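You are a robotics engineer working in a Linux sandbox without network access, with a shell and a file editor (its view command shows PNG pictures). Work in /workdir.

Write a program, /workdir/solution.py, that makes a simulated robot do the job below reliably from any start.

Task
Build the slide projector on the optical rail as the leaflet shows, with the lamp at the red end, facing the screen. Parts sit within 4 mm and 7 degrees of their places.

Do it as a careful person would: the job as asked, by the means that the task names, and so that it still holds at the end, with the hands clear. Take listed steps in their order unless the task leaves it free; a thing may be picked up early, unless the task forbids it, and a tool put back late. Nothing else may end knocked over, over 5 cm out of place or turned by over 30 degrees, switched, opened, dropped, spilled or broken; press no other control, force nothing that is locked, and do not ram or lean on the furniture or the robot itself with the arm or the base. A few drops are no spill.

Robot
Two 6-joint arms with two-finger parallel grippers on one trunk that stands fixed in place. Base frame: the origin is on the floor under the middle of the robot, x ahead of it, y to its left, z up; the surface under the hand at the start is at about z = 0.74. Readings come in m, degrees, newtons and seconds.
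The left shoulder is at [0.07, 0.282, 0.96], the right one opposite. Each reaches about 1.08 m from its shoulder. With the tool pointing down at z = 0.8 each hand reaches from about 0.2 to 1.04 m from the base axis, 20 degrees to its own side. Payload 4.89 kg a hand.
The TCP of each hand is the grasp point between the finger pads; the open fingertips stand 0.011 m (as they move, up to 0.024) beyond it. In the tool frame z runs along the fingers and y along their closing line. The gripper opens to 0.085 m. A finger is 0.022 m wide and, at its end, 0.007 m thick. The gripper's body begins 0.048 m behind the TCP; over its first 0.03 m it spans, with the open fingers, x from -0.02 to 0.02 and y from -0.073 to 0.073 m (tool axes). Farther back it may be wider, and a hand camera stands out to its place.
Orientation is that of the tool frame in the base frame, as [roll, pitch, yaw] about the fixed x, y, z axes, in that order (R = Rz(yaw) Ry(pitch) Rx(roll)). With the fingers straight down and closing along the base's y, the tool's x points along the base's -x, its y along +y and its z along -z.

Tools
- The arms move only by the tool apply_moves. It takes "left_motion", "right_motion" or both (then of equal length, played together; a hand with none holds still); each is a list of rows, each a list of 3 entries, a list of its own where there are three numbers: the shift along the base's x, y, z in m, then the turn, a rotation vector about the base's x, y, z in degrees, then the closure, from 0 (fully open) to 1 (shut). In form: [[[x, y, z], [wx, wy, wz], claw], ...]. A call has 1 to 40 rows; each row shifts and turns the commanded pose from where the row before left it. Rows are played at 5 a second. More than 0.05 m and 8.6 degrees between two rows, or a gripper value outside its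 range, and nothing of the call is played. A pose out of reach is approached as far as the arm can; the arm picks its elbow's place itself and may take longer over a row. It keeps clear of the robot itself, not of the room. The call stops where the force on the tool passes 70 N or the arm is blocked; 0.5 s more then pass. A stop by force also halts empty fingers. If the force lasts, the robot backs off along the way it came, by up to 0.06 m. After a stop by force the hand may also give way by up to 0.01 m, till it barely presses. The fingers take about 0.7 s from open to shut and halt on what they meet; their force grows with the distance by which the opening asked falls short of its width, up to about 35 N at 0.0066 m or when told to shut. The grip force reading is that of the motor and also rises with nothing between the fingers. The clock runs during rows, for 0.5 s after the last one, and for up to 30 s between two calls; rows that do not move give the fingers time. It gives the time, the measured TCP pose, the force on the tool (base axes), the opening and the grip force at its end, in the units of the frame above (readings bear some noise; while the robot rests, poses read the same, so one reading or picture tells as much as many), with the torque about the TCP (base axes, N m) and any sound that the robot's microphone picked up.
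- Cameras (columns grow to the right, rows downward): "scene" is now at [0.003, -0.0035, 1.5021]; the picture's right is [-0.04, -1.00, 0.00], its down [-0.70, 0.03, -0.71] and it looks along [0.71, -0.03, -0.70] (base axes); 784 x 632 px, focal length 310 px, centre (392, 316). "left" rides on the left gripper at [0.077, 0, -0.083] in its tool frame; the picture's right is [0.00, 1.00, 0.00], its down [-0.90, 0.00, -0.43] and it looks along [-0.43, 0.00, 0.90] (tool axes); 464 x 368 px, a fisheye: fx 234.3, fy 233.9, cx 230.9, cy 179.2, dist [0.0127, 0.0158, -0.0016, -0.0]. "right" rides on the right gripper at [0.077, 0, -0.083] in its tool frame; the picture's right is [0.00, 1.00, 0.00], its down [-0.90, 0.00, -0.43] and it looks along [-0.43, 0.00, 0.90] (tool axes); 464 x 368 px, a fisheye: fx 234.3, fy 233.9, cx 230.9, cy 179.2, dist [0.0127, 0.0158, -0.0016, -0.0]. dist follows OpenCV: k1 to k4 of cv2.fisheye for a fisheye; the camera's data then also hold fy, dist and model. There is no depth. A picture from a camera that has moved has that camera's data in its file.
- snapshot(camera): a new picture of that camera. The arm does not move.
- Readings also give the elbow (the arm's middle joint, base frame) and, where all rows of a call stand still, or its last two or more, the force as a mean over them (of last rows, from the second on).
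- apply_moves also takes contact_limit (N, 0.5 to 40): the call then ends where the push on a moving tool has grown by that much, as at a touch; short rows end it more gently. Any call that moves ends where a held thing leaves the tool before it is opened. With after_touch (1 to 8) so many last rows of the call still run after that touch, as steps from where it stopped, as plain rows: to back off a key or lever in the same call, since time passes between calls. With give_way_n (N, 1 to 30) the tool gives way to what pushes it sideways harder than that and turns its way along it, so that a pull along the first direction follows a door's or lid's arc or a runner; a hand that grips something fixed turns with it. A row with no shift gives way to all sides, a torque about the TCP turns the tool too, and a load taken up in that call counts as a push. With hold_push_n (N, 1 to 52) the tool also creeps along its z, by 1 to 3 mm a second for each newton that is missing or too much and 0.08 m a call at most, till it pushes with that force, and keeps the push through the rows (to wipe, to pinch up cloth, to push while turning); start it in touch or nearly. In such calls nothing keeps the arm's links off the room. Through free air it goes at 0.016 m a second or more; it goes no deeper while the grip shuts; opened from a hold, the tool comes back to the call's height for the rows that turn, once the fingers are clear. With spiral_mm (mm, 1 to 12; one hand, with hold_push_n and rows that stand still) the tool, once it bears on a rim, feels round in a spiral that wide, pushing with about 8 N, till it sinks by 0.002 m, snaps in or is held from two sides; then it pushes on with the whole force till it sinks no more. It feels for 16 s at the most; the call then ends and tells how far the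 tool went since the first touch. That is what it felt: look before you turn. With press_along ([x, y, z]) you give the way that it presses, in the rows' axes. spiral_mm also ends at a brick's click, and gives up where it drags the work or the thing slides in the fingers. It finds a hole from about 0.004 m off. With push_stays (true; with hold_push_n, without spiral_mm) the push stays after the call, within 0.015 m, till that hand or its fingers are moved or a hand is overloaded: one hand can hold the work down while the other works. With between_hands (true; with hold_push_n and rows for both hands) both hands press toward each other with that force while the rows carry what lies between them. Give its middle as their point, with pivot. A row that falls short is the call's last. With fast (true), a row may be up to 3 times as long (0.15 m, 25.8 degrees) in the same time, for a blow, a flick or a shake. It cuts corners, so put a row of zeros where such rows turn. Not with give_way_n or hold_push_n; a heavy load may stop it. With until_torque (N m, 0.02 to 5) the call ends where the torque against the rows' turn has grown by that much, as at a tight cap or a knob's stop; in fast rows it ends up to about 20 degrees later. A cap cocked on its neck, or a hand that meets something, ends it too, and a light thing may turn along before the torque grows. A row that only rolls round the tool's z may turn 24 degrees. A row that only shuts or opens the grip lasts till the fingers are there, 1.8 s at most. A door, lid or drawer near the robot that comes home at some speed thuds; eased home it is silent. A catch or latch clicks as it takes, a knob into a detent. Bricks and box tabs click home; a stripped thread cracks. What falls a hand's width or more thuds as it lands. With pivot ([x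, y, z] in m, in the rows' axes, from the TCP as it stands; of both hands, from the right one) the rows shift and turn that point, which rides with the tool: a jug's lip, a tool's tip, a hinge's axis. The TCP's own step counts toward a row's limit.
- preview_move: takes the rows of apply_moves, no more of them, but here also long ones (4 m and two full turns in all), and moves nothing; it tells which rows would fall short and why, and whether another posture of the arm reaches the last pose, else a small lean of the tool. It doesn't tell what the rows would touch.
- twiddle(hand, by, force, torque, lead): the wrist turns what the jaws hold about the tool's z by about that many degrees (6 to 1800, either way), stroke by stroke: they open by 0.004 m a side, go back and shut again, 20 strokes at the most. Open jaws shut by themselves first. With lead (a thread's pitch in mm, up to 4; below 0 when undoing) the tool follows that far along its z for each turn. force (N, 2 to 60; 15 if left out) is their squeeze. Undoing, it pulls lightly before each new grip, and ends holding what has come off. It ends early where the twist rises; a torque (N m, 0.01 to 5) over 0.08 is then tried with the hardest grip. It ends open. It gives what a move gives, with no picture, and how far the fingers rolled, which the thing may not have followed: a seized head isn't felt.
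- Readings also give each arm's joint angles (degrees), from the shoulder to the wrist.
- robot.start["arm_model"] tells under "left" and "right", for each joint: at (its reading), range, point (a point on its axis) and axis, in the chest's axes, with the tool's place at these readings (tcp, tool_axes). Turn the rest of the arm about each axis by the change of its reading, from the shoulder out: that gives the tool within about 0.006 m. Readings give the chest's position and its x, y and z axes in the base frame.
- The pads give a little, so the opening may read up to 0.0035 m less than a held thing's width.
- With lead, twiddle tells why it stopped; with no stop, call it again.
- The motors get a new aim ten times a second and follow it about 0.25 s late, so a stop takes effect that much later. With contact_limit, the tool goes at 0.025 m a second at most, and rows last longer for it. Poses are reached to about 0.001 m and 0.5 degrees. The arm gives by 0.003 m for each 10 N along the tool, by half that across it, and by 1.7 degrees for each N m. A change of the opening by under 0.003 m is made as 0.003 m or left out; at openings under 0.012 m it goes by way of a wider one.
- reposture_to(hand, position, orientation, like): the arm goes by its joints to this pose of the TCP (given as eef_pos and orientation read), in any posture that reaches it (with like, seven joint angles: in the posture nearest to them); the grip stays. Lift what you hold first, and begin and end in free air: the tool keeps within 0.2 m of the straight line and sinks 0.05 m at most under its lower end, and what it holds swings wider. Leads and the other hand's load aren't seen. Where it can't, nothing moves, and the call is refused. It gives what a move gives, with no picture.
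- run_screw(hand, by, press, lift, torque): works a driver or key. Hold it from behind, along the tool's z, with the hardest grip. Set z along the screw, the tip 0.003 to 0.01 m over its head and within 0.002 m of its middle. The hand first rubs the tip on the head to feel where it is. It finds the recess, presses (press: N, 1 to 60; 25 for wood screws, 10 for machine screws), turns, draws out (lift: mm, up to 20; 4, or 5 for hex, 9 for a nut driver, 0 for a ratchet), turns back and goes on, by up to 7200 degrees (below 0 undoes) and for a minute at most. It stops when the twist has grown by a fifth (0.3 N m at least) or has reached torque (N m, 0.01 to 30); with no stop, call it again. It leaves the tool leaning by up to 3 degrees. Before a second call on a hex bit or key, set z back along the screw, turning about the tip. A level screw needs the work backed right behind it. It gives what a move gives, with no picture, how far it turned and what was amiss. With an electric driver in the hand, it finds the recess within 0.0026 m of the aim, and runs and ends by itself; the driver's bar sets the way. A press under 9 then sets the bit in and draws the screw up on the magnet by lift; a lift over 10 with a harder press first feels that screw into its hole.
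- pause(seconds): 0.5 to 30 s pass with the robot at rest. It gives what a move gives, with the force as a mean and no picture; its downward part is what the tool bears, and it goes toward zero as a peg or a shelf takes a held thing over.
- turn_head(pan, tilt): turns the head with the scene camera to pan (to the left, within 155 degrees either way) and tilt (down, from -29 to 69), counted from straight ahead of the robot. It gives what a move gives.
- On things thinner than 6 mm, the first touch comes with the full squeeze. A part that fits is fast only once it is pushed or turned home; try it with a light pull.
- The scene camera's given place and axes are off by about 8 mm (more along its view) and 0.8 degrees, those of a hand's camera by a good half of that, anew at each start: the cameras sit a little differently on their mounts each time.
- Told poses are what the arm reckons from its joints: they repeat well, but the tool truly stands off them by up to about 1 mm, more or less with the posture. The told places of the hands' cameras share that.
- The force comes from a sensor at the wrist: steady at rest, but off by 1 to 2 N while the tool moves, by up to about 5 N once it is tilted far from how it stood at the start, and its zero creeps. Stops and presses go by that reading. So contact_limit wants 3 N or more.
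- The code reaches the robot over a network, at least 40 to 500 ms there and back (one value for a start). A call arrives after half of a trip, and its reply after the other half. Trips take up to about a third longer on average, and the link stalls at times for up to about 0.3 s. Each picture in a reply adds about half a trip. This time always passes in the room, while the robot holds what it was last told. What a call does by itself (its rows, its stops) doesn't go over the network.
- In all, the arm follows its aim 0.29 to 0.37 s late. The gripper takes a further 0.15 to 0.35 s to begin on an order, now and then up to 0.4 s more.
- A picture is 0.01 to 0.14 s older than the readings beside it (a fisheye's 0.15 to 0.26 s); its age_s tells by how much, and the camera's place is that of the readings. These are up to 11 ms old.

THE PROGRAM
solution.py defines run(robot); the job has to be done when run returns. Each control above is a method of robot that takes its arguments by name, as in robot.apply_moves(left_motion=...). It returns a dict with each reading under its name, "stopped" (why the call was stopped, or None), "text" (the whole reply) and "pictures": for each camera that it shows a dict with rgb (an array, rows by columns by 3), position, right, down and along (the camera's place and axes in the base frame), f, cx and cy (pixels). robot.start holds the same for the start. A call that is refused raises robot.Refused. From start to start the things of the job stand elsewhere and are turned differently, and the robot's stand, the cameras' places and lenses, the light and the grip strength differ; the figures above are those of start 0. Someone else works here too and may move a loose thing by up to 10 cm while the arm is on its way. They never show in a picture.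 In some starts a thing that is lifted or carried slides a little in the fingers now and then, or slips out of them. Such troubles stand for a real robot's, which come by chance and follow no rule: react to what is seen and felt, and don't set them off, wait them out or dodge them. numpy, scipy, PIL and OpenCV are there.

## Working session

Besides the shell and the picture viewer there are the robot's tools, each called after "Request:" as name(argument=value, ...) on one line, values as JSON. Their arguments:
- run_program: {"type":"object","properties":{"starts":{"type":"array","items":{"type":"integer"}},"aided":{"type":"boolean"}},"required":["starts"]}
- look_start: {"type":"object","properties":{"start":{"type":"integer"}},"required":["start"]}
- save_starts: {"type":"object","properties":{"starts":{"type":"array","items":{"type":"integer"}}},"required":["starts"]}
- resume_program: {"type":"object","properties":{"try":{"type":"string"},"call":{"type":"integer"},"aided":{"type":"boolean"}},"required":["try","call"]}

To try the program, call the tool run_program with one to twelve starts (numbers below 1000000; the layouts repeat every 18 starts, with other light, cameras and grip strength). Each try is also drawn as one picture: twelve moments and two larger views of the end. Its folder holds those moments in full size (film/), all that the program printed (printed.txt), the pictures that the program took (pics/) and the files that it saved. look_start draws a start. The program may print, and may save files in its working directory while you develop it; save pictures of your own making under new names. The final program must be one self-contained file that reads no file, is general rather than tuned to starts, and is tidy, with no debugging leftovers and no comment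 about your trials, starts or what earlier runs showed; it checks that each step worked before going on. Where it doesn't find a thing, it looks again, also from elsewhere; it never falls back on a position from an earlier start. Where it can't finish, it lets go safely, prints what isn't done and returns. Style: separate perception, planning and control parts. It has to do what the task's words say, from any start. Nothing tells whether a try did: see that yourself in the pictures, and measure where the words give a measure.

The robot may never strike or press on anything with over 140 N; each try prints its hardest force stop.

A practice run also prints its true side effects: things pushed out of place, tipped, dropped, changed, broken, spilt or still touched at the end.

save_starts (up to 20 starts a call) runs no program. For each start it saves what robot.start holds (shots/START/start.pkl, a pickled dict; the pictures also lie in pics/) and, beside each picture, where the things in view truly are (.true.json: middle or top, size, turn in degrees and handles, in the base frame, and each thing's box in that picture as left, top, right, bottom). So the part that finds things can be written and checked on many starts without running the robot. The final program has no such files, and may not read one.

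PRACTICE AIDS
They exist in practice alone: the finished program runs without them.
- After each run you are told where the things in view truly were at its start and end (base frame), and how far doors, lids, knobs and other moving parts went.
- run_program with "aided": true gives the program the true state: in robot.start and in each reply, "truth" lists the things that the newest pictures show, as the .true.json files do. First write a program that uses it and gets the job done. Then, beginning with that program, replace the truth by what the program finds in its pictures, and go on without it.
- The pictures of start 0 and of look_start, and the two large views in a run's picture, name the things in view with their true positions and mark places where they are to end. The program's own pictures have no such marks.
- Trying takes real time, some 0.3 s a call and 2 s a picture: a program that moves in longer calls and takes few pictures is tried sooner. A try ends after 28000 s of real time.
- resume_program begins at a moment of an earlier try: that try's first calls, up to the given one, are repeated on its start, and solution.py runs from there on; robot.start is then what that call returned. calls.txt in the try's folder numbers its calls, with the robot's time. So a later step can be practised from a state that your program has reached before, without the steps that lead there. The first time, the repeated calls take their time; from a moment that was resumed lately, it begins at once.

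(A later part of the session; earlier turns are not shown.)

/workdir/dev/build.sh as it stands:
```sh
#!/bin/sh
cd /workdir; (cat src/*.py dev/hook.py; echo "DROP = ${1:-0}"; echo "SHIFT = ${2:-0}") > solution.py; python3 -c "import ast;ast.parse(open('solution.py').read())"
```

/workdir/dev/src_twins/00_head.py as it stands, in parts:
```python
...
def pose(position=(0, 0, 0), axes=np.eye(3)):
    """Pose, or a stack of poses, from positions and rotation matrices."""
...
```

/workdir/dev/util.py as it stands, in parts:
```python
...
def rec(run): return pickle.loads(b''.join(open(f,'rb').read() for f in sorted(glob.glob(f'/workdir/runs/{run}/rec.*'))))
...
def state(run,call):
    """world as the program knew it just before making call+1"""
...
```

Request:
run_program(starts=[2016,2017,2018,2019,2020,2021,2022,2023,2024])

```text
start 2016: the program ran to its end; ended at 781 s after 275 calls; force stops 0; side effects: none; picture: runs/027_start2016/film.png
truly, at the start (base frame, m): optical rail middle [0.855, 0.003, 0.766], turned -8.0 degrees; projector lamp middle [0.973, 0.327, 0.771], turned -141.0 degrees; slot holder middle [0.763, 0.266, 0.793], turned -90.0 degrees; slot holder middle [0.894, 0.366, 0.793], turned -90.0 degrees; projection screen middle [0.764, 0.366, 0.807], turned -90.0 degrees; colour filter middle [0.769, -0.302, 0.776], turned -94.0 degrees; arrow slide middle [0.765, -0.367, 0.776], turned -94.0 degrees; mounted lens middle [0.774, -0.238, 0.776], turned -94.0 degrees; optics post tray middle [0.834, 0.316, 0.753], turned -90.0 degrees; optics mount tray middle [0.809, -0.305, 0.751], turned -94.0 degrees; black player clock key middle [0.605, 0.71, 0.786], slid to -0.0 (shut 0.0, open 0.003); clock reset key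 middle [0.55, 0.71, 0.783], slid to -0.0 (shut 0.0, open 0.003)
truly, at the end (base frame, m): optical rail middle [0.855, 0.003, 0.766], turned -8.0 degrees; projector lamp middle [0.733, 0.02, 0.815], turned -8.0 degrees; slot holder middle [0.9, -0.003, 0.812], turned 172.0 degrees; slot holder middle [0.82, 0.008, 0.812], turned 172.0 degrees; projection screen middle [0.989, -0.015, 0.826], turned 172.0 degrees; colour filter middle [0.753, 0.017, 0.851], turned -8.0 degrees; arrow slide middle [0.82, 0.008, 0.851], turned -8.0 degrees; mounted lens middle [0.9, -0.003, 0.851], turned -8.0 degrees; empty can middle [0.41, -0.71, 0.957], turned 180.0 degrees; empty can middle [0.495, -0.71, 0.957], turned 180.0 degrees; white player clock key middle [0.495, 0.71, 0.786], slid to -0.0 (shut 0.0, open 0.003)
truly, parts that move: black player clock key slides from 0 (shut) to 3 (open) mm: -0 at the start, -0 to -0 on the way, -0 at the end; clock reset key slides from 0 (shut) to 3 (open) mm: -0 at the start, -0 to -0 on the way, -0 at the end; white player clock key slides from 0 (shut) to 3 (open) mm: -0 at the start, -0 to -0 on the way, -0 at the end
The projector is built.

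start 2017: the program ran to its end; ended at 1249 s after 402 calls; force stops 0; side effects: none; picture: runs/027_start2017/film.png
truly, at the start (base frame, m): optical rail middle [0.86, 0.02, 0.766], turned 25.0 degrees; projector lamp middle [0.948, 0.333, 0.771], turned 170.0 degrees; slot holder middle [0.748, 0.34, 0.793], turned -96.0 degrees; slot holder middle [0.888, 0.425, 0.793], turned -96.0 degrees; projection screen middle [0.759, 0.44, 0.807], turned -96.0 degrees; colour filter middle [0.795, -0.259, 0.776], turned -93.0 degrees; arrow slide middle [0.792, -0.324, 0.776], turned -93.0 degrees; mounted lens middle [0.799, -0.194, 0.776], turned -93.0 degrees; optics post tray middle [0.823, 0.382, 0.753], turned -96.0 degrees; optics mount tray middle [0.835, -0.261, 0.751], turned -93.0 degrees
truly, at the end (base frame, m): optical rail middle [0.86, 0.02, 0.766], turned 25.0 degrees; projector lamp middle [0.748, -0.032, 0.815], turned 24.0 degrees; slot holder middle [0.901, 0.038, 0.812], turned -155.0 degrees; slot holder middle [0.828, 0.005, 0.812], turned -155.0 degrees; projection screen middle [0.982, 0.077, 0.826], turned -155.0 degrees; colour filter middle [0.766, -0.024, 0.851], turned -156.0 degrees; arrow slide middle [0.828, 0.005, 0.851], turned 25.0 degrees; mounted lens middle [0.901, 0.038, 0.851], turned -155.0 degrees; empty can middle [0.41, -0.66, 0.957], turned 180.0 degrees; empty can middle [0.495, -0.66, 0.957], turned 180.0 degrees
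truly, parts that move: sandwich press switch turns from -7 (shut) to 7 (open) degrees: -7 at the start, -7 to -7 on the way, -7 at the end; black player clock key slides from 0 (shut) to 3 (open) mm: -0 at the start, -0 to -0 on the way, -0 at the end; clock reset key slides from 0 (shut) to 3 (open) mm: -0 at the start, -0 to -0 on the way, -0 at the end; white player clock key slides from 0 (shut) to 3 (open) mm: -0 at the start, -0 to -0 on the way, -0 at the end
Setback: the first holder slipped out of the fingers
Setback: the colour filter slipped out of the fingers
Setback: the fingers did not close on the colour filter as they should
The projector is built.

start 2018: the program ran to its end; ended at 1235 s after 443 calls; force stops 0; side effects: none; picture: runs/027_start2018/film.png
truly, at the start (base frame, m): optical rail middle [0.92, 0.112, 0.766], turned 169.0 degrees; projector lamp middle [0.934, 0.323, 0.796], turned -88.0 degrees; slot holder middle [0.804, 0.319, 0.793], turned -88.0 degrees; slot holder middle [0.93, 0.425, 0.793], turned -88.0 degrees; projection screen middle [0.8, 0.419, 0.807], turned -88.0 degrees; colour filter middle [0.839, -0.244, 0.776], turned -91.0 degrees; arrow slide middle [0.838, -0.309, 0.776], turned -91.0 degrees; mounted lens middle [0.84, -0.179, 0.776], turned -91.0 degrees; empty can middle [0.46, -0.61, 0.957], turned 180.0 degrees; empty can middle [0.545, -0.61, 0.957], turned 180.0 degrees; optics post tray middle [0.872, 0.372, 0.753], turned -88.0 degrees
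truly, at the end (base frame, m): optical rail middle [0.92, 0.112, 0.766], turned 169.0 degrees; projector lamp middle [1.041, 0.089, 0.815], turned 169.0 degrees; slot holder middle [0.876, 0.12, 0.812], turned 169.0 degrees; slot holder middle [0.955, 0.106, 0.812], turned 170.0 degrees; projection screen middle [0.788, 0.137, 0.826], turned 169.0 degrees; colour filter middle [1.022, 0.093, 0.851], turned -11.0 degrees; arrow slide middle [0.955, 0.105, 0.851], turned 170.0 degrees; mounted lens middle [0.875, 0.12, 0.851], turned 169.0 degrees; empty can middle [0.46, -0.61, 0.957], turned 180.0 degrees; empty can middle [0.545, -0.61, 0.957], turned 180.0 degrees
truly, parts that move: sandwich press switch turns from -7 (shut) to 7 (open) degrees: -7 at the start, -7 to -7 on the way, -7 at the end; black player clock key slides from 0 (shut) to 3 (open) mm: -0 at the start, -0 to -0 on the way, -0 at the end
Setback: the fingers did not close on the arrow slide as they should
Setback: the fingers did not close on the arrow slide as they should
The projector is built.

start 2019: the program ran to its end; ended at 787 s after 269 calls; force stops 0; side effects: none; picture: runs/027_start2019/film.png
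truly, at the start (base frame, m): optical rail middle [0.894, -0.043, 0.766], turned -53.0 degrees; projector lamp middle [0.943, 0.217, 0.796], turned -89.0 degrees; slot holder middle [0.813, 0.218, 0.793], turned -89.0 degrees; slot holder middle [0.942, 0.319, 0.793], turned -89.0 degrees; projection screen middle [0.812, 0.318, 0.807], turned -89.0 degrees; colour filter middle [0.848, -0.344, 0.776], turned -91.0 degrees; arrow slide middle [0.848, -0.409, 0.776], turned -91.0 degrees; mounted lens middle [0.849, -0.279, 0.776], turned -91.0 degrees; optics mount tray middle [0.888, -0.344, 0.751], turned -91.0 degrees
truly, at the end (base frame, m): optical rail middle [0.894, -0.043, 0.766], turned -53.0 degrees; projector lamp middle [0.82, 0.055, 0.815], turned -53.0 degrees; slot holder middle [0.921, -0.079, 0.812], turned 127.0 degrees; slot holder middle [0.873, -0.015, 0.812], turned 127.0 degrees; projection screen middle [0.976, -0.151, 0.826], turned -53.0 degrees; colour filter middle [0.832, 0.04, 0.851], turned -53.0 degrees; arrow slide middle [0.872, -0.015, 0.851], turned -53.0 degrees; mounted lens middle [0.922, -0.079, 0.851], turned -53.0 degrees; empty can middle [0.46, -0.71, 0.957], turned 180.0 degrees; empty can middle [0.545, -0.71, 0.957], turned 180.0 degrees; white player clock key middle [0.545, 0.71, 0.786], slid to -0.0 (shut 0.0, open 0.003)
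truly, parts that move: white player clock key slides from 0 (shut) to 3 (open) mm: -0 at the start, -0 to -0 on the way, -0 at the end; black player clock key slides from 0 (shut) to 3 (open) mm: -0 at the start, -0 to -0 on the way, -0 at the end
The projector is built.

start 2020: the program ran to its end; ended at 772 s after 262 calls; force stops 0; side effects: none; picture: runs/027_start2020/film.png
truly, at the start (base frame, m): optical rail middle [0.834, 0.125, 0.766], turned -159.0 degrees; projector lamp middle [0.879, 0.368, 0.796], turned -92.0 degrees; slot holder middle [0.749, 0.374, 0.793], turned -92.0 degrees; slot holder middle [0.882, 0.47, 0.793], turned -92.0 degrees; projection screen middle [0.752, 0.474, 0.807], turned -92.0 degrees; colour filter middle [0.777, -0.304, 0.776], turned -85.0 degrees; arrow slide middle [0.783, -0.369, 0.776], turned -85.0 degrees; mounted lens middle [0.772, -0.24, 0.776], turned -85.0 degrees; optics post tray middle [0.821, 0.422, 0.753], turned -92.0 degrees; black player clock key middle [0.605, 0.81, 0.786], slid to -0.0 (shut 0.0, open 0.003); clock reset key middle [0.55, 0.81, 0.783], slid to -0.0 (shut 0.0, open 0.003); white player clock key middle [0.495, 0.81, 0.786], slid to -0.0 (shut 0.0, open 0.003); chess clock middle [0.55, 0.81, 0.752], turned 180.0 degrees
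truly, at the end (base frame, m): optical rail middle [0.834, 0.125, 0.766], turned -159.0 degrees; projector lamp middle [0.949, 0.169, 0.815], turned -159.0 degrees; slot holder middle [0.867, 0.138, 0.812], turned -158.0 degrees; slot holder middle [0.793, 0.108, 0.812], turned -159.0 degrees; projection screen middle [0.708, 0.075, 0.826], turned -159.0 degrees; colour filter middle [0.93, 0.162, 0.851], turned 21.0 degrees; arrow slide middle [0.867, 0.137, 0.851], turned 22.0 degrees; mounted lens middle [0.793, 0.108, 0.851], turned -159.0 degrees; empty can middle [0.41, -0.61, 0.957], turned 180.0 degrees; empty can middle [0.495, -0.61, 0.957], turned 180.0 degrees
truly, parts that move: black player clock key slides from 0 (shut) to 3 (open) mm: -0 at the start, -0 to -0 on the way, -0 at the end; clock reset key slides from 0 (shut) to 3 (open) mm: -0 at the start, -0 to -0 on the way, -0 at the end; white player clock key slides from 0 (shut) to 3 (open) mm: -0 at the start, -0 to -0 on the way, -0 at the end; sandwich press switch turns from -7 (shut) to 7 (open) degrees: -7 at the start, -7 to -7 on the way, -7 at the end
The projector is built.

start 2021: the program ran to its end; ended at 740 s after 257 calls; force stops 0; side effects: none; picture: runs/027_start2021/film.png
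truly, at the start (base frame, m): optical rail middle [0.789, -0.046, 0.766], turned -170.0 degrees; projector lamp middle [0.848, 0.262, 0.796], turned -88.0 degrees; slot holder middle [0.718, 0.26, 0.793], turned -88.0 degrees; slot holder middle [0.846, 0.364, 0.793], turned -88.0 degrees; projection screen middle [0.716, 0.36, 0.807], turned -88.0 degrees; colour filter middle [0.748, -0.276, 0.776], turned -93.0 degrees; arrow slide middle [0.745, -0.341, 0.776], turned -93.0 degrees; mounted lens middle [0.751, -0.211, 0.776], turned -93.0 degrees; optics mount tray middle [0.788, -0.278, 0.751], turned -93.0 degrees; optics post tray middle [0.787, 0.312, 0.753], turned -88.0 degrees; empty can middle [0.445, -0.66, 0.957], turned 180.0 degrees
truly, at the end (base frame, m): optical rail middle [0.789, -0.046, 0.766], turned -170.0 degrees; projector lamp middle [0.91, -0.025, 0.815], turned -170.0 degrees; slot holder middle [0.823, -0.04, 0.812], turned 10.0 degrees; slot holder middle [0.745, -0.053, 0.812], turned -170.0 degrees; projection screen middle [0.656, -0.07, 0.826], turned -170.0 degrees; colour filter middle [0.89, -0.028, 0.851], turned 10.0 degrees; arrow slide middle [0.824, -0.04, 0.851], turned 10.0 degrees; mounted lens middle [0.744, -0.054, 0.851], turned 11.0 degrees; empty can middle [0.445, -0.66, 0.957], turned 180.0 degrees; empty can middle [0.36, -0.66, 0.957], turned 180.0 degrees
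truly, parts that move: black player clock key slides from 0 (shut) to 3 (open) mm: -0 at the start, -0 to -0 on the way, -0 at the end
The projector is built.

start 2022: the program ran to its end; ended at 682 s after 254 calls; force stops 0; side effects: none; picture: runs/027_start2022/film.png
truly, at the start (base frame, m): optical rail middle [0.788, -0.021, 0.766], turned -14.0 degrees; projector lamp middle [0.846, 0.2, 0.796], turned -91.0 degrees; slot holder middle [0.716, 0.204, 0.793], turned -91.0 degrees; slot holder middle [0.848, 0.302, 0.793], turned -91.0 degrees; projection screen middle [0.718, 0.304, 0.807], turned -91.0 degrees; colour filter middle [0.731, -0.469, 0.776], turned -83.0 degrees; arrow slide middle [0.739, -0.533, 0.776], turned -83.0 degrees; mounted lens middle [0.722, -0.404, 0.776], turned -83.0 degrees; optics post tray middle [0.787, 0.253, 0.753], turned -91.0 degrees; optics mount tray middle [0.77, -0.464, 0.751], turned -83.0 degrees
truly, at the end (base frame, m): optical rail middle [0.788, -0.021, 0.766], turned -14.0 degrees; projector lamp middle [0.669, 0.009, 0.815], turned -14.0 degrees; slot holder middle [0.754, -0.013, 0.812], turned -14.0 degrees; slot holder middle [0.832, -0.032, 0.812], turned 166.0 degrees; projection screen middle [0.919, -0.055, 0.826], turned 165.0 degrees; colour filter middle [0.688, 0.004, 0.851], turned -14.0 degrees; arrow slide middle [0.755, -0.013, 0.851], turned -14.0 degrees; mounted lens middle [0.833, -0.032, 0.851], turned -14.0 degrees; empty can middle [0.445, -0.76, 0.957], turned 180.0 degrees; empty can middle [0.36, -0.76, 0.957], turned 180.0 degrees; white player clock key middle [0.445, 0.66, 0.786], slid to -0.0 (shut 0.0, open 0.003); clock reset key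 middle [0.5, 0.66, 0.783], slid to -0.0 (shut 0.0, open 0.003); black player clock key middle [0.555, 0.66, 0.786], slid to -0.0 (shut 0.0, open 0.003); chess clock middle [0.5, 0.66, 0.752], turned 180.0 degrees
truly, parts that move: white player clock key slides from 0 (shut) to 3 (open) mm: -0 at the start, -0 to -0 on the way, -0 at the end; clock reset key slides from 0 (shut) to 3 (open) mm: -0 at the start, -0 to -0 on the way, -0 at the end; black player clock key slides from 0 (shut) to 3 (open) mm: -0 at the start, -0 to -0 on the way, -0 at the end
The projector is built.

start 2023: the program ran to its end; ended at 739 s after 269 calls; force stops 0; side effects: none; picture: runs/027_start2023/film.png
truly, at the start (base frame, m): optical rail middle [0.9, -0.051, 0.766], turned -46.0 degrees; projector lamp middle [0.93, 0.255, 0.796], turned -93.0 degrees; slot holder middle [0.8, 0.265, 0.793], turned -93.0 degrees; slot holder middle [0.935, 0.357, 0.793], turned -93.0 degrees; projection screen middle [0.806, 0.365, 0.807], turned -93.0 degrees; colour filter middle [0.843, -0.359, 0.776], turned -90.0 degrees; arrow slide middle [0.843, -0.424, 0.776], turned -90.0 degrees; mounted lens middle [0.844, -0.294, 0.776], turned -90.0 degrees; white player clock key middle [0.545, 0.71, 0.786], slid to -0.0 (shut 0.0, open 0.003); clock reset key middle [0.6, 0.71, 0.783], slid to -0.0 (shut 0.0, open 0.003); optics mount tray middle [0.883, -0.359, 0.751], turned -90.0 degrees; chess clock middle [0.6, 0.71, 0.752], turned 180.0 degrees; black player clock key middle [0.655, 0.71, 0.786], slid to -0.0 (shut 0.0, open 0.003)
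truly, at the end (base frame, m): optical rail middle [0.9, -0.051, 0.766], turned -46.0 degrees; projector lamp middle [0.814, 0.038, 0.815], turned -47.0 degrees; slot holder middle [0.931, -0.083, 0.812], turned 134.0 degrees; slot holder middle [0.876, -0.025, 0.812], turned 133.0 degrees; projection screen middle [0.993, -0.148, 0.826], turned -45.0 degrees; colour filter middle [0.828, 0.024, 0.851], turned -47.0 degrees; arrow slide middle [0.876, -0.025, 0.851], turned -47.0 degrees; mounted lens middle [0.932, -0.083, 0.851], turned -46.0 degrees; empty can middle [0.46, -0.71, 0.957], turned 180.0 degrees; empty can middle [0.545, -0.71, 0.957], turned 180.0 degrees; white player clock key middle [0.545, 0.71, 0.786], slid to -0.0 (shut 0.0, open 0.003)
truly, parts that move: white player clock key slides from 0 (shut) to 3 (open) mm: -0 at the start, -0 to -0 on the way, -0 at the end; clock reset key slides from 0 (shut) to 3 (open) mm: -0 at the start, -0 to -0 on the way, -0 at the end; black player clock key slides from 0 (shut) to 3 (open) mm: -0 at the start, -0 to -0 on the way, -0 at the end; sandwich press switch turns from -7 (shut) to 7 (open) degrees: -7 at the start, -7 to -7 on the way, -7 at the end
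The projector is built.

start 2024: the program ran to its end; ended at 781 s after 274 calls; force stops 0; side effects: none; picture: runs/027_start2024/film.png
truly, at the start (base frame, m): optical rail middle [0.846, -0.057, 0.766], turned -45.0 degrees; projector lamp middle [0.998, 0.186, 0.774], turned 131.0 degrees; slot holder middle [0.806, 0.21, 0.793], turned -90.0 degrees; slot holder middle [0.936, 0.309, 0.793], turned -90.0 degrees; projection screen middle [0.806, 0.31, 0.807], turned -90.0 degrees; colour filter middle [0.837, -0.386, 0.776], turned -91.0 degrees; arrow slide middle [0.836, -0.451, 0.776], turned -91.0 degrees; mounted lens middle [0.837, -0.321, 0.776], turned -91.0 degrees; optics mount tray middle [0.877, -0.386, 0.751], turned -91.0 degrees; optics post tray middle [0.876, 0.26, 0.753], turned -90.0 degrees; white player clock key middle [0.545, 0.66, 0.786], slid to -0.0 (shut 0.0, open 0.003)
truly, at the end (base frame, m): optical rail middle [0.846, -0.057, 0.766], turned -45.0 degrees; projector lamp middle [0.759, 0.031, 0.815], turned -45.0 degrees; slot holder middle [0.878, -0.089, 0.812], turned 135.0 degrees; slot holder middle [0.821, -0.032, 0.812], turned -45.0 degrees; projection screen middle [0.941, -0.153, 0.826], turned 134.0 degrees; colour filter middle [0.773, 0.017, 0.851], turned -45.0 degrees; arrow slide middle [0.822, -0.032, 0.851], turned -45.0 degrees; mounted lens middle [0.878, -0.089, 0.851], turned -45.0 degrees; empty can middle [0.46, -0.76, 0.957], turned 180.0 degrees; empty can middle [0.545, -0.76, 0.957], turned 180.0 degrees; white player clock key middle [0.545, 0.66, 0.786], slid to -0.0 (shut 0.0, open 0.003); clock reset key middle [0.6, 0.66, 0.783], slid to -0.0 (shut 0.0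, open 0.003)
truly, parts that move: white player clock key slides from 0 (shut) to 3 (open) mm: -0 at the start, -0 to -0 on the way, -0 at the end; clock reset key slides from 0 (shut) to 3 (open) mm: -0 at the start, -0 to -0 on the way, -0 at the end; black player clock key slides from 0 (shut) to 3 (open) mm: -0 at the start, -0 to -0 on the way, -0 at the end
The projector is built.
```

View /workdir/runs/027_start2018/film.png

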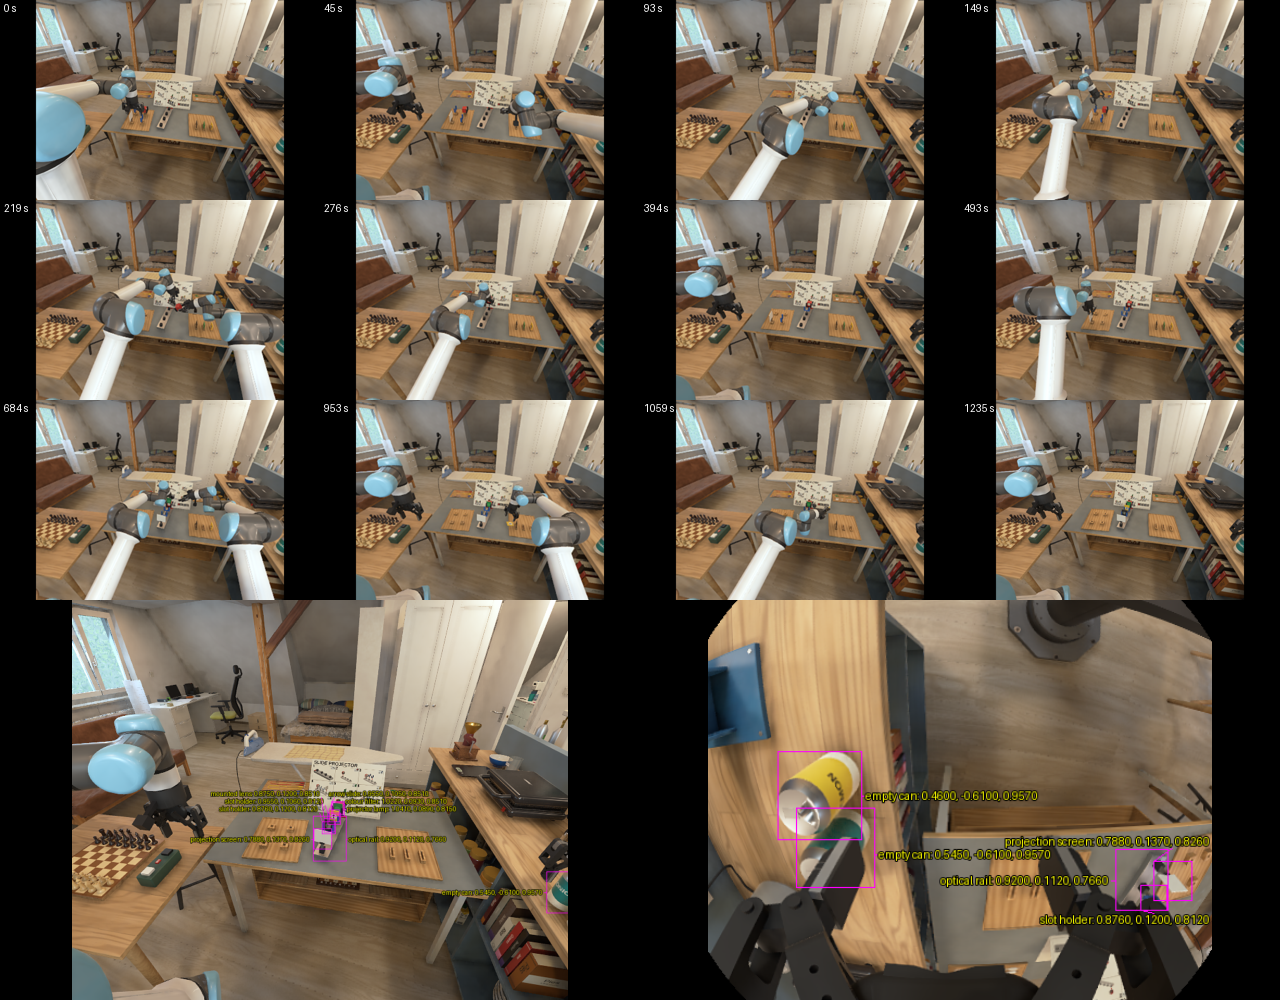

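```bash
cd /workdir && ls runs/027_start2018/pics | grep png | tr '\n' ' ' | cut -c1-3000; echo; awk '{printf "%s", ($4=="snapshot"?"S":"m"); if (NR%50==0) printf " %s %s\n",$1,$2}' runs/027_start2018/calls.txt
```

```text
000_left.png 000_right.png 000_scene.png 008_left.png 010_left.png 013_left.png 015_left.png 018_left.png 022_right.png 025_right.png 027_right.png 030_right.png 032_right.png 037_left.png 039_left.png 043_left.png 048_right.png 050_right.png 053_right.png 057_left.png 060_left.png 064_left.png 073_left.png 074_right.png 077_right.png 090_left.png 091_right.png 094_left.png 105_left.png 109_left.png 110_right.png 112_left.png 113_right.png 121_left.png 122_right.png 124_left.png 125_right.png 131_left.png 132_right.png 138_left.png 140_left.png 144_left.png 146_left.png 153_left.png 156_left.png 157_right.png 159_left.png 160_right.png 166_left.png 167_right.png 173_left.png 175_left.png 178_left.png 180_left.png 187_left.png 191_left.png 192_right.png 194_left.png 195_right.png 200_left.png 201_right.png 207_left.png 209_left.png 212_left.png 219_left.png 222_left.png 223_right.png 225_left.png 226_right.png 232_left.png 233_right.png 238_right.png 241_right.png 245_left.png 247_left.png 255_left.png 256_right.png 259_right.png 270_left.png 271_right.png 274_left.png 284_left.png 287_left.png 288_right.png 290_left.png 291_right.png 297_left.png 298_right.png 303_right.png 306_right.png 309_right.png 316_left.png 317_right.png 320_left.png 331_left.png 333_left.png 335_left.png 337_left.png 339_left.png 343_left.png 344_right.png 348_left.png 349_right.png 352_left.png 365_left.png 367_left.png 369_left.png 371_left.png 373_left.png 377_right.png 379_right.png 381_right.png 383_right.png 385_right.png 388_right.png 390_right.png 393_right.png 397_left.png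 399_left.png 406_left.png 407_right.png 411_right.png 421_left.png 422_right.png 425_left.png 435_left.png 438_left.png 439_right.png 441_left.png 442_right.png 447_left.png 448_right.png 453_right.png 456_right.png 460_left.png 462_left.png 468_left.png 471_left.png 472_right.png 474_left.png 475_right.png 481_left.png 482_right.png 487_left.png 489_left.png 492_right.png 494_right.png 

mmmmmSmSmSmSmSmmSmSmSmSmSmmSmSmSmmSmSmSmmSmSmmSmmm 50 167.2
mmmSSmmSmmmmmmmmmSSmmSmmmmmmmmSmmSSmSSmmmmmmSSmSSm 100 289.4
mmmSSmmmmSmSmmSmSmmmmmSmmSSmSSmmmmSSmmmmSmSmmSmSmm 150 418.8
mmmSmmSSmSSmmmmSSmmmmSmSmmSmmmmmSmmSSmSSmmmmSSmmmm 200 547.7
SmSmmmSmSmmmmmmSSmmSmmmmmmmmmSSmmSmmmmmmmmSmmSSmSS 250 682.6
mmmmSSmmmmSmSmmSmmmmmmSSmmSmmmmmmmmmSmSmSmSmSmmSSm 300 825.0
mmSSmmSmmmmmmmmmmmSmSmSmSmSmmSmSmSmSmSmmSmSmSmmmSm 350 976.0
SmmmmmmSSmmSmmmmmmmmmSSmmSmmmmmmmmSmmSSmSSmmmmSSmm 400 1101.0
mmSmSmmmSmSmmmmmSmmSSmSSmmmmSSmmmmSmSmmSmSm
```

```bash
cd /workdir && cp solution.py dev/final_027.py && python3 - <<'E'
import cv2,numpy as np
p='runs/027_start2018/pics/'
R=[np.hstack([cv2.imread(p+n+'.png') for n in r]) for r in (('316_left','317_right','320_left'),('348_left','349_right','352_left'))]
cv2.imwrite('v/a.png',np.vstack(R))
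E
sh dev/build.sh
```

```text
(no output)
```

View /workdir/v/a.png

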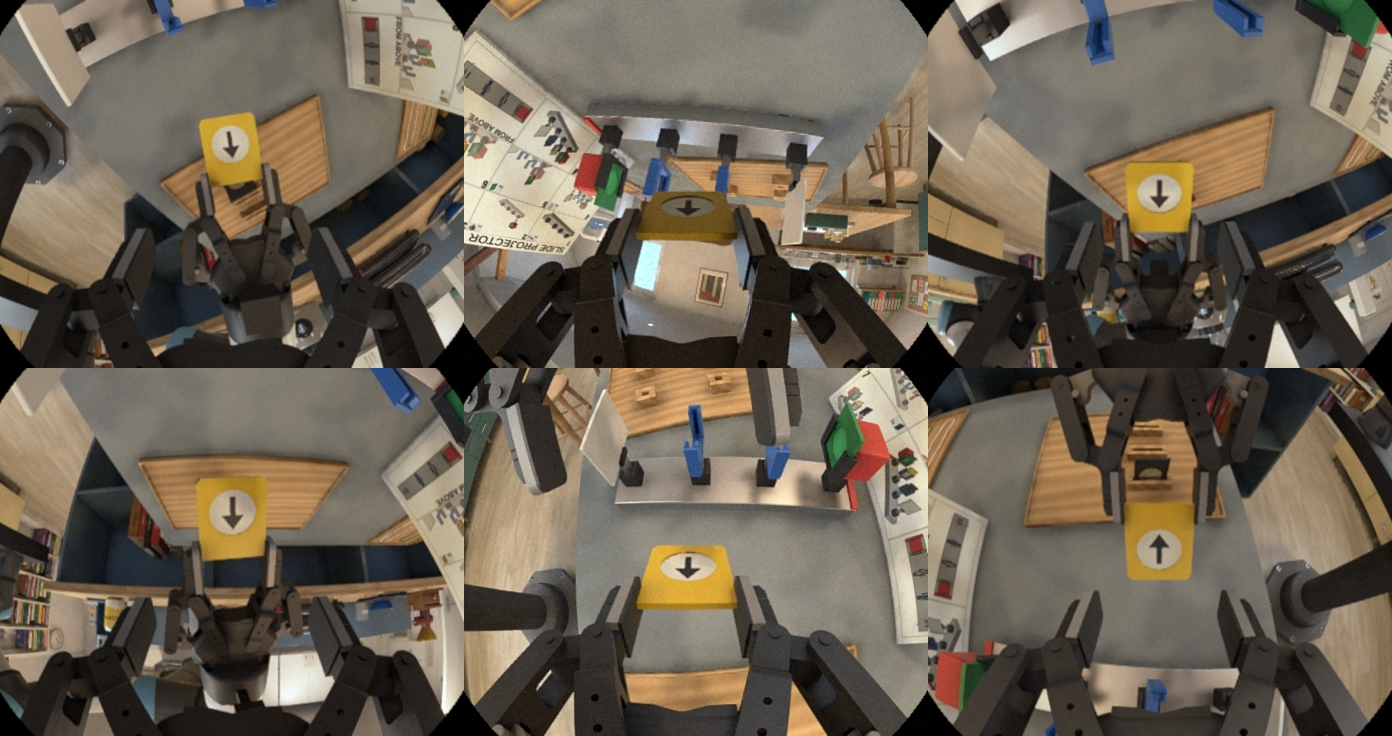

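Request:
run_program(starts=[2018], aided=true)

```text
start 2018: the program ran to its end; ended at 1808 s after 638 calls; force stops 0; side effects: none; picture: runs/028_start2018/film.png
truly, at the start (base frame, m): optical rail middle [0.92, 0.112, 0.766], turned 169.0 degrees; projector lamp middle [0.934, 0.323, 0.796], turned -88.0 degrees; slot holder middle [0.804, 0.319, 0.793], turned -88.0 degrees; slot holder middle [0.93, 0.425, 0.793], turned -88.0 degrees; projection screen middle [0.8, 0.419, 0.807], turned -88.0 degrees; colour filter middle [0.839, -0.244, 0.776], turned -91.0 degrees; arrow slide middle [0.838, -0.309, 0.776], turned -91.0 degrees; mounted lens middle [0.84, -0.179, 0.776], turned -91.0 degrees; empty can middle [0.46, -0.61, 0.957], turned 180.0 degrees; empty can middle [0.545, -0.61, 0.957], turned 180.0 degrees; optics post tray middle [0.872, 0.372, 0.753], turned -88.0 degrees
truly, at the end (base frame, m): optical rail middle [0.92, 0.112, 0.766], turned 169.0 degrees; projector lamp middle [1.04, 0.089, 0.815], turned 168.0 degrees; slot holder middle [0.876, 0.121, 0.812], turned -11.0 degrees; slot holder middle [0.954, 0.106, 0.812], turned 169.0 degrees; projection screen middle [0.788, 0.136, 0.826], turned 169.0 degrees; colour filter middle [1.02, 0.094, 0.851], turned 167.0 degrees; arrow slide middle [1.07, -0.101, 0.742], turned -109.0 degrees; mounted lens middle [0.84, -0.179, 0.776], turned -91.0 degrees; empty can middle [0.46, -0.61, 0.957], turned 180.0 degrees; empty can middle [0.545, -0.61, 0.957], turned 180.0 degrees
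truly, parts that move: sandwich press switch turns from -7 (shut) to 7 (open) degrees: -7 at the start, -7 to -7 on the way, -7 at the end; black player clock key slides from 0 (shut) to 3 (open) mm: -0 at the start, -0 to -0 on the way, -0 at the end
Setback: the lamp does not get to its seat
Setback: the left arm stopped on its way: stopped in row 6 (left hand): the force on the tool changed by as much as was asked; the commanded pose now lies on the row's line, as far along as the tool got
Setback: the arrow slide slipped out of the fingers
Setback: the arrow slide lay where no grip leads it to its seat
Setback: the arrow slide lay where no grip leads it to its seat
Setback: the arrow slide lay where no grip leads it to its seat
Setback: the arrow slide lay where no grip leads it to its seat
Setback: the arrow slide lay where no grip leads it to its seat
Setback: the arrow slide lay where no grip leads it to its seat
Setback: the arrow slide lay where no grip leads it to its seat
Setback: the arrow slide lay where no grip leads it to its seat
Setback: the arrow slide lay where no grip leads it to its seat
Setback: the arrow slide lay where no grip leads it to its seat
Setback: the arrow slide lay where no grip leads it to its seat
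Not done, not in place: arrow slide, lens
calls 639 pics 250 cpu 134 time 1807.6
```

```bash
cd /workdir && cut -c1-190 runs/028_start2018/log.txt | grep -a -E "SETBACK|grip|grasp|insert|drag|calibrated|stopped|err held|err inspect arrow" | cut -c1-150 | head -90
```

```text
#39 calibrated [array([ 0.0963, -3.4747, -3.0807]), array([3.9131, 1.7399, 5.1703])] [np.float64(0.98), np.float64(0.92), np.float64(0.96), np.float64
#44 grip left 0.04 [ 0.      0.1736 -0.9848] [-0.004  -0.002   0.1014] 0.42552266517850357
#50 grasp left 0.04 0.0399 [-1.3, 0.7, -0.7] 28.7
#51 grip right 0.046 [ 0.9848  0.     -0.1736] [-0.0227  0.      0.0747] 0.1934831544268416
#55       err held lamp [-0.7  1.2  0.9] yaw 87.5 87.0 tilt 60.9 61
#61 grasp right 0.046 0.0459 [1.1, -0.2, 0.3] 28.7
#65 grip left 0.06 [-0.5    0.    -0.866] [0.0308 0.     0.0773] 1.1780653804646295
#69       err held lamp [0.1 0.5 0.7] yaw 71.1 71.0 tilt 32.1 32
#75 grasp left 0.06 0.06 [-2.1, -0.3, -1.3] 28.0
#85       err held lamp [-1.3  1.5  0.9] yaw 170.7 169.0 tilt 2.2 0
#85       err held rail [-0.3  0.9  1. ] yaw 169.3 169.0 tilt 0.2 0
#88       err held lamp [-1.8  1.6  0.7] yaw 170.4 168.0 tilt 1.3 2
#88       err held rail [-0.3  1.   1.1] yaw 169.3 169.0 tilt 0.2 0
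#90     apply_moves stopped: ["stopped in row 7 (left hand): the force on the tool changed by as much as was asked; the commanded pose now lies on the
#90 insert True [ 0.1633 -0.2187 27.2787 -0.2202  0.4347  0.1826] [-3.8, 1.3, -0.7]
#96       err held lamp [-2.4  2.5 -0.3] yaw 171.7 167.0 tilt 0.6 2
#96       err held rail [-0.4  1.   1.1] yaw 169.3 169.0 tilt 0.3 0
#99       err held lamp [-3.1  2.3  0.5] yaw 170.5 164.0 tilt 0.6 3
#99       err held rail [-0.4  1.1  1.1] yaw 169.3 169.0 tilt 0.3 0
#101     apply_moves stopped: ["stopped in row 6 (left hand): the force on the tool changed by as much as was asked; the commanded pose now lies on th
#101 insert True [-0.2402 -0.1071 27.3415 -0.1763  0.3963 -0.3672] [-4.1, 1.5, -0.7]
#102 SETBACK the lamp does not get to its seat
#118       err held lamp [0.4 0.8 1. ] yaw 179.7 180.0 tilt 33.5 34
#125       err held lamp [-0.3  1.   1.1] yaw 170.4 169.0 tilt 0.8 1
#125       err held rail [-0.5  0.9  1.1] yaw 169.3 169.0 tilt 0.3 0
#128       err held lamp [-0.7  0.7  1.1] yaw 169.9 168.0 tilt 0.8 0
#128       err held rail [-0.6  0.9  1.2] yaw 169.3 169.0 tilt 0.3 0
#130     apply_moves stopped: ["stopped in row 19 (left hand): the force on the tool changed by as much as was asked; the commanded pose now lies on t
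#130 insert True [-0.3777  0.1173  0.7467 -0.0149  0.2062  0.0677] [-3.6, 1.7, -1.1]
#141 grip left 0.06 [ 0.342   0.     -0.9397] [-0.006   0.      0.0786] 0.8375822633027252
#147 grasp left 0.06 0.06 [0.1, 0.0, 0.6] 28.3
#151     apply_moves stopped: ["stopped in row 6 (left hand): the force on the tool changed by as much as was asked; the commanded pose now lies on th
#151 SETBACK the left arm stopped on its way: stopped in row 6 (left hand): the force on the tool changed by as much as was asked; the commanded pose 
#166       err held first holder [-0.4  1.1  0.5] yaw -0.2 -180.0 tilt 21.8 22
#173       err held first holder [-0.6  0.7  0.6] yaw -10.6 169.0 tilt 0.4 0
#173       err held rail [-0.3  1.   0.5] yaw 169.4 169.0 tilt 0.3 0
#176       err held first holder [0.1 0.7 0.6] yaw -10.5 169.0 tilt 0.5 0
#176       err held rail [-0.4  1.   0.7] yaw 169.4 169.0 tilt 0.3 0
#178     apply_moves stopped: ["stopped in row 20 (left hand): the force on the tool changed by as much as was asked; the commanded pose now lies on t
#178 insert True [-0.0666  0.0519  0.2507 -0.1025  0.2539  0.1536] [-1.9, 0.7, 0.3]
#189 grip left 0.06 [-0.1736  0.     -0.9848] [0.0132 0.     0.0779] 0.34093973374265574
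#197 grasp left 0.06 0.06 [-0.8, 0.7, 2.1] 28.9
#204       err held second holder [-0.   0.9  0.8] yaw 169.0 -11.0 tilt 2.6 2
#204       err held rail [0.  0.6 0.7] yaw 169.3 169.0 tilt 0.0 0
#207       err held second holder [-0.1  0.3  1.1] yaw 169.6 -10.0 tilt 0.6 0
#207       err held rail [-0.1  0.5  0.7] yaw 169.3 169.0 tilt 0.1 0
#209     apply_moves stopped: ["stopped in row 20 (left hand): the force on the tool changed by as much as was asked; the commanded pose now lies on t
#209 insert True [ 0.1462 -0.0107  0.3797 -0.2257  0.0292 -0.223 ] [-1.4, 0.9, 1.0]
#220 grip left 0.004 [ 0. -0. -1.] [0.     0.     0.1256] 0.8099566731994061
#226 grasp left 0.004 0.0039 [-0.2, 0.2, 0.5] 25.2
#233       err held screen [0.6 0.6 1. ] yaw -11.1 169.0 tilt 0.8 1
#233       err held rail [0.2 0.2 0.3] yaw 169.3 169.0 tilt 0.3 0
#236       err held screen [0.2 0.7 0.4] yaw -10.4 170.0 tilt 0.1 0
#236       err held rail [0.4 0.5 0.3] yaw 169.3 169.0 tilt 0.3 0
#238     apply_moves stopped: ["stopped in row 19 (left hand): the force on the tool changed by as much as was asked; the commanded pose now lies on t
#238 insert True [ 0.6564 -0.378   0.5726 -0.1721 -0.0857 -0.1506] [-0.3, 0.0, 0.6]
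#249 grip left 0.004 [ 0.     0.866 -0.5  ] [ 0.     -0.032   0.0598] 2.025609396788165
#258 grasp left 0.004 0.0039 [-6.5, 1.8, -1.4] 25.1
#259 grip right 0.05 [-0.866  0.     0.5  ] [0.0123 0.     0.0121] 0.2834944958282643
#263       err held colour filter [-0.7  1.3  0.1] yaw -112.3 -112.0 tilt 62.8 63
#269 grasp right 0.05 0.0501 [0.8, -0.3, -0.6] 28.4
#273 grip left 0.05 [-0.6428  0.     -0.766 ] [0.0051 0.     0.068 ] 1.2991618159612388
#277       err held colour filter [-0.4  1.8  0.6] yaw -166.3 -167.0 tilt 81.0 81
#283 grasp left 0.05 0.0501 [-4.6, 1.0, -0.5] 28.6
#293       err held colour filter [-0.4  0.4  0.9] yaw 168.3 168.0 tilt 1.5 1
#293       err held lamp [-0.9  0.9  0.9] yaw 168.0 168.0 tilt 0.5 0
#296       err held colour filter [-0.5  0.3  0.5] yaw 168.5 168.0 tilt 0.6 1
#296       err held lamp [-0.8  1.   0.6] yaw 167.9 168.0 tilt 0.3 0
#298     apply_moves stopped: ["stopped in row 26 (left hand): the force on the tool changed by as much as was asked; the commanded pose now lies on t
#298 insert True [ 0.6868  0.3336 -0.7778 -0.3089  0.1314  0.1471] [-4.2, 1.1, 0.5]
#309       err inspect arrow slide [-0.5  1.   0.6] yaw 89.0 -91.0 tilt 0.2 0
#309 grip right 0.05 [-0.1736  0.     -0.9848] [0.0028 0.     0.0698] 1.6445095427670866
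#315 grasp right 0.05 0.0501 [-0.2, 0.0, 0.1] 28.7
#316 grip left 0.05 [-1.  0. -0.] [0.0201 0.     0.0208] 0.3287582230742592
#317     apply_moves stopped: ['heard: thud', 'stopped in row 15 (right hand): the held thing left the tool; the commanded pose is now the measured on
#317 SETBACK the arrow slide slipped out of the fingers
#347       err inspect arrow slide [ 0.2  0.9 -0.1] yaw 36.3 -109.0 tilt 90.2 90
#348 drag None
#348 SETBACK the arrow slide lay where no grip leads it to its seat
#376       err inspect arrow slide [0.1 1.1 0.2] yaw 10.5 -109.0 tilt 90.1 90
#377 drag None
#377 SETBACK the arrow slide lay where no grip leads it to its seat
#405       err inspect arrow slide [0.1 1.1 0.1] yaw 6.6 -109.0 tilt 90.1 90
#406 drag None
#406 SETBACK the arrow slide lay where no grip leads it to its seat
#434       err inspect arrow slide [0.2 1.  0.1] yaw 21.4 -109.0 tilt 90.1 90
#435 drag None
#435 SETBACK the arrow slide lay where no grip leads it to its seat
#463       err inspect arrow slide [ 0.2  1.  -0.2] yaw 28.3 -109.0 tilt 90.1 90
#464 drag None
```

```bash
cd /workdir && cat dev/util.py | head -70
```

```text
import sys,glob,pickle,json,time,types,numpy as np,cv2
sys.path.insert(0,'/workdir/dev')
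np.set_printoptions(precision=4,suppress=True,linewidth=170)
S=types.ModuleType('S'); sys.modules['S']=S
_src=''.join(open(f).read() for f in sorted(glob.glob('/workdir/src/*.py')))
open('/tmp/S_all.py','w').write(_src)
exec(compile(_src,'/tmp/S_all.py','exec'),S.__dict__)
from S import *
from ortho import hs,vs
import functools,os
@functools.lru_cache(2)
def rec(run): return pickle.loads(b''.join(open(f,'rb').read() for f in sorted(glob.glob(f'/workdir/runs/{run}/rec.*'))))
def toolpose(r,h): return pose(r[h+'_eef_pos'],Rotation.from_euler('xyz',r[h+'_orientation'],degrees=True).as_matrix())
def overlay(view,things,sc=3,others=(),crop=True,reach=2,size=None):
    scene=sum((t.shape.solids.at(view.pose_of(t)) for t in {*things,*others}),view.robot_solids)
    O=[outline_of(t.shape,view.pose_of(t),view,scene) for t in things]
    O=[o for o in O if len(o.gain)]
    H,W=view.rgb.shape[:2]; lo=np.array([0,0]);hi=np.array([W,H])
    if crop and O:
        P=np.concatenate([o.pixels for o in O]); lo=np.maximum(P.min(0)-30,0).astype(int); hi=np.minimum(P.max(0)+30,hi).astype(int)
    if size: sc=size/max(hi-lo)
    im=cv2.resize((np.clip(view.rgb[lo[1]:hi[1],lo[0]:hi[0],::-1],0,1)**.8*255).astype(np.uint8),None,fx=sc,fy=sc,interpolation=cv2.INTER_CUBIC)
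    for o in O:
        off,cl=find_edges(view,o,reach)
        for p,f,c in zip(o.pixels,off,cl):
            q=((p-lo+.5)*sc-.5)*16
            cv2.circle(im,(int(q[0]),int(q[1])),16,(0,255,0) if c>.3 and abs(f)<.6 else (0,255,255) if c>.3 and abs(f)<1.2 else (255,0,255),-1,cv2.LINE_AA,4)
    return im[::-1,::-1].copy()
NAMES={'optical rail':'rail','projector lamp':'lamp','slot holder':'first holder','projection screen':'screen','colour filter':'colour filter','arrow slide':'arrow slide','mounted lens':'lens'}
def truth_world(s):
    st=pickle.load(open(f'/workdir/shots/{s}/start.pkl','rb')); w=World(st)
    for t in json.load(open(f'/workdir/shots/{s}/pics/000_scene.true.json'))['things']:
        if t['name'] in NAMES:
            th=w.things[NAMES[t['name']]]
            if th.pose is not None: th=w.things['second holder']
            R=turn(Z,t['yaw'])
            if t['tilt']>45:
                R=turn(Z,t['yaw']+180)@np.array([[0,0,-1],[0,-1,0],[-1,0,0.]]) if t['foot_top_z'][1]<.805 else R@turn(X,90)@turn(Z,10)
            th.pose=pose(np.array(t['centre'])-R@th.shape.middle,R)
    T=w.things
    w.trays[0].pose=T['screen'].pose@pose((.05,.07,-.005)); w.trays[1].pose=T['colour filter'].pose@pose((0,.04,-.005))
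    w.mark_bench(); return w,st

def load_views(run):
    L=rec(run); w=World(L[0][2]); cams={h:Camera() for h in HANDS}; V=[]
    for k,(n,kw,r) in enumerate(L[1:]):
        if n=='snapshot': v=View(cams[kw['camera']],r['pictures'][kw['camera']],w); v.call=k+1; v.hand=kw['camera']; v.truth=r.get('truth'); V.append(v)
        elif 'left_eef_pos' in r: w.note(r)
    return w,V
def show(v): return (np.clip(v.rgb[::-1,::-1,::-1],0,1)*255).astype(np.uint8)
def classes(v):
    im=np.full(v.rgb.shape,.45)
    for c,col in dict(white=(1,1,1),black=(0,0,0),red=(0,0,1),blue=(1,0,0),green=(0,1,0),yellow=(0,1,1)).items():
        v.votes(np.zeros((1,1,3)),c); a=v.maps[c][...,:1]; im=im*(1-a)+a*col
    im=im*v.clear[...,None]+(1-v.clear[...,None])*(.3,.1,.3)
    return (im[::-1,::-1]*255).astype(np.uint8)
def grid(ims,n): return vs([hs(ims[i:i+n]) for i in range(0,len(ims),n)])
class Stop(BaseException): pass
class Fake:
    class Refused(Exception): pass
    def __init__(s,run,upto): s.L=rec(run); s.start=s.L[0][2]; s.k=0; s.upto=min(upto,len(s.L)-1)
    def __getattr__(s,n):
        def call(**kw):
            if s.k>=s.upto: raise Stop
            s.k+=1
            if s.L[s.k][0]!=n: print('diverged at',s.k); raise Stop
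            return s.L[s.k][2]
        return call
S.log=lambda *a:None; S.check=lambda *a:None
def state(run,call):
```

```bash
cd /workdir/dev && sed -n 70,90p util.py; cat > /tmp/d.py <<'E'
from util import *
J=state('028_start2018',348); w,P=J.world,J.planner; t=w.things['arrow slide']
print(t.pose, w.things['leaflet'].pose[:3,3], [x.pose[:3,3] for x in w.trays], w.bench)
L=rec('028_start2018')
ks=[k for k in range(320,348) if L[k][0]=='snapshot']
print([(k,L[k][1]['camera']) for k in ks])
cv2.imwrite('/workdir/v/a.png',np.hstack([L[k][2]['pictures'][L[k][1]['camera']]['rgb'][::-1,::-1,::-1] for k in (ks[1],ks[5],ks[-1])]))
E
PYTHONPATH=. python3 /tmp/d.py; cd ..; sed -n 95,177p src/30_planning.py
```

```text
def state(run,call):
    """world as the program knew it just before making call+1"""
    L=rec(run); ST=pickle.load(open(f'/workdir/runs/{run}/states.pkl','rb'))
    f=Fake(run,10**9); f.k=call; j=Job(f); w=j.world; d=ST[min(call,len(ST)-1)]
    for n,(p,h,wd) in d['things'].items(): t=w.things[n]; t.pose,t.hand,t.width=p,h,wd
    for t,p in zip(w.trays,d.get('trays') or [t.pose for t in truth_world(int(run.split('start')[1])%18)[0].trays]): t.pose=p
    w.bench=d['bench']; w.tools=d['tools']; w.openings=d['open']
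    for h in HANDS: j.control.cameras[h].mount,g=d['cams'][h]; j.control.cameras[h].greys=list(np.reshape(g,(-1,3)))
    return j
            width = top.max() - bottom.min()
            on_window = axis == 0 and np.linalg.norm(points - Z * shape.window[0], axis=1).min() < shape.window[1]
            if not 0 < width < FULL_OPENING - 4 * MM or contact.sum() < 3 or on_window:
                continue
            spread = np.linalg.norm(pad[contact].std(0))
            lever = np.linalg.norm(points[contact].mean(0) - shape.mass_centre)
            weakness = (3 * MM / spread) ** 2 * (1 + lever / 0.06)
            cost = weakness + weakness ** 2 / 2 + (lever / 0.05) ** 2
            cost += ramp(-pad[contact, 2].mean(), 14 * MM, 24 * MM) + ramp(width, 0.07, FULL_OPENING)
            tool = pose(closing * (top.max() + bottom.min()) / 2) @ backed(tip, tip_reach(width))
            if contact.sum() >= 12 or lever < 5 * MM:
                found += [(tool, round(width, 4), cost), (tool @ HALF_TURN, round(width, 4), cost)]
    grips = Grips(*map(np.array, zip(*found)))
    grips = grips[grips.gaps(grips.tool, shape, False) > 0]
    for back in (0, BACK_OFF / 3, BACK_OFF * 2 / 3):
        grips = grips[grips.gaps(backed(grips.tool, back), shape, True) > EASY.gap]
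    return grips


@lru_cache(maxsize=None)
def above_floor(shape):
    """What of the shape is in the way: of a tray, all but its floor."""
    return Body(shape.solids[1:]) if shape in TRAYS else shape


@dataclass
class Site:
    """Where a part is taken up or set down, and how far it travels straight up from there."""
    shape: Shape
    pose: np.ndarray
    rise: float
    obstacles: Body


class Planner:
    def __init__(self, world):
        self.world = world

    # ---- what is in the way

    def surroundings(self, without=None, floor=TRAY_Z + 7 * MM):
        """The table, the things on it, and the unsurveyed space to both sides of the kit."""
        rows = [(450, 2000, -2000, 2000, 0, floor / MM, "")]
        if self.world.bench is not None:
            across = [place[1] / MM for place in (*self.world.bench, *map(self.world.middle_of, self.world.kit()))]
            for side, end in ((-1, min(across)), (1, max(across))):
                rows += [(200, 2000, end + side * out, side * 2000, 0, TABLE_Z / MM + height, "")
                         for out, height in ((105, 175), (165, 310))]
        bodies = [above_floor(t.shape).at(t.pose) for t in self.world.resting() if t is not without]
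        return sum(bodies, Body(Solids.from_table(rows), np.zeros((0, 3))))

    def laden(self, hand):
        """The hand with what it holds, in its tool frame."""
        held = [t.shape.at(t.pose) for t in self.world.held(hand)]
        return sum(held, hand_body(round(self.world.openings[hand] / MM)))

    def limb(self, hand, tool=None):
        tool = self.world.tools[hand] if tool is None else tool
        return self.laden(hand).at(tool) + Body(self.world.arms[hand].solids(tool), np.zeros((0, 3)))

    def arm_gaps(self, hand, tools, obstacles):
        arm = self.world.arms[hand]
        return obstacles.solids.clearance(arm.spine(arm.solve(tools)), 0.1).min(-1) - arm.RADIUS

    def gaps(self, hand, tools, obstacles):
        return np.minimum(self.laden(hand).gaps(tools, obstacles), self.arm_gaps(hand, tools, obstacles))

    def effort(self, hand, waypoints, limit):
        """Cost of passing through each series of tool poses (poses, series, 4, 4); infinite if out of reach."""
        arm, waypoints = self.world.arms[hand], np.array(waypoints)
        joints = arm.solve(waypoints)
        strain = arm.strain(joints).max(0)
        lean = 1 + waypoints[0, ..., 2, 2]
        possible = (strain < limit) & (np.ptp(joints[..., 5], axis=0) < 90)
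        return np.where(possible, 1.5 * strain ** 2 + 0.7 * lean + 0.15 * abs(joints[0, ..., 5]) / 180, np.inf)

    # ---- grips

    def source(self, thing):
        lowest = carry(thing.pose, thing.shape.points)[:, 2].min()
        floor = min(max(lowest, TABLE_Z), TRAY_Z) - EASY.gap + 0.2 * MM
        return Site(thing.shape, thing.pose, LIFT, self.surroundings(thing, floor))
Traceback (most recent call last):
  File "/tmp/d.py", line 1, in <module>
    from util import *
  File "/workdir/dev/util.py", line 1, in <module>
    import sys,glob,pickle,json,time,types,numpy as np,cv2
ModuleNotFoundError: No module named 'cv2'
```

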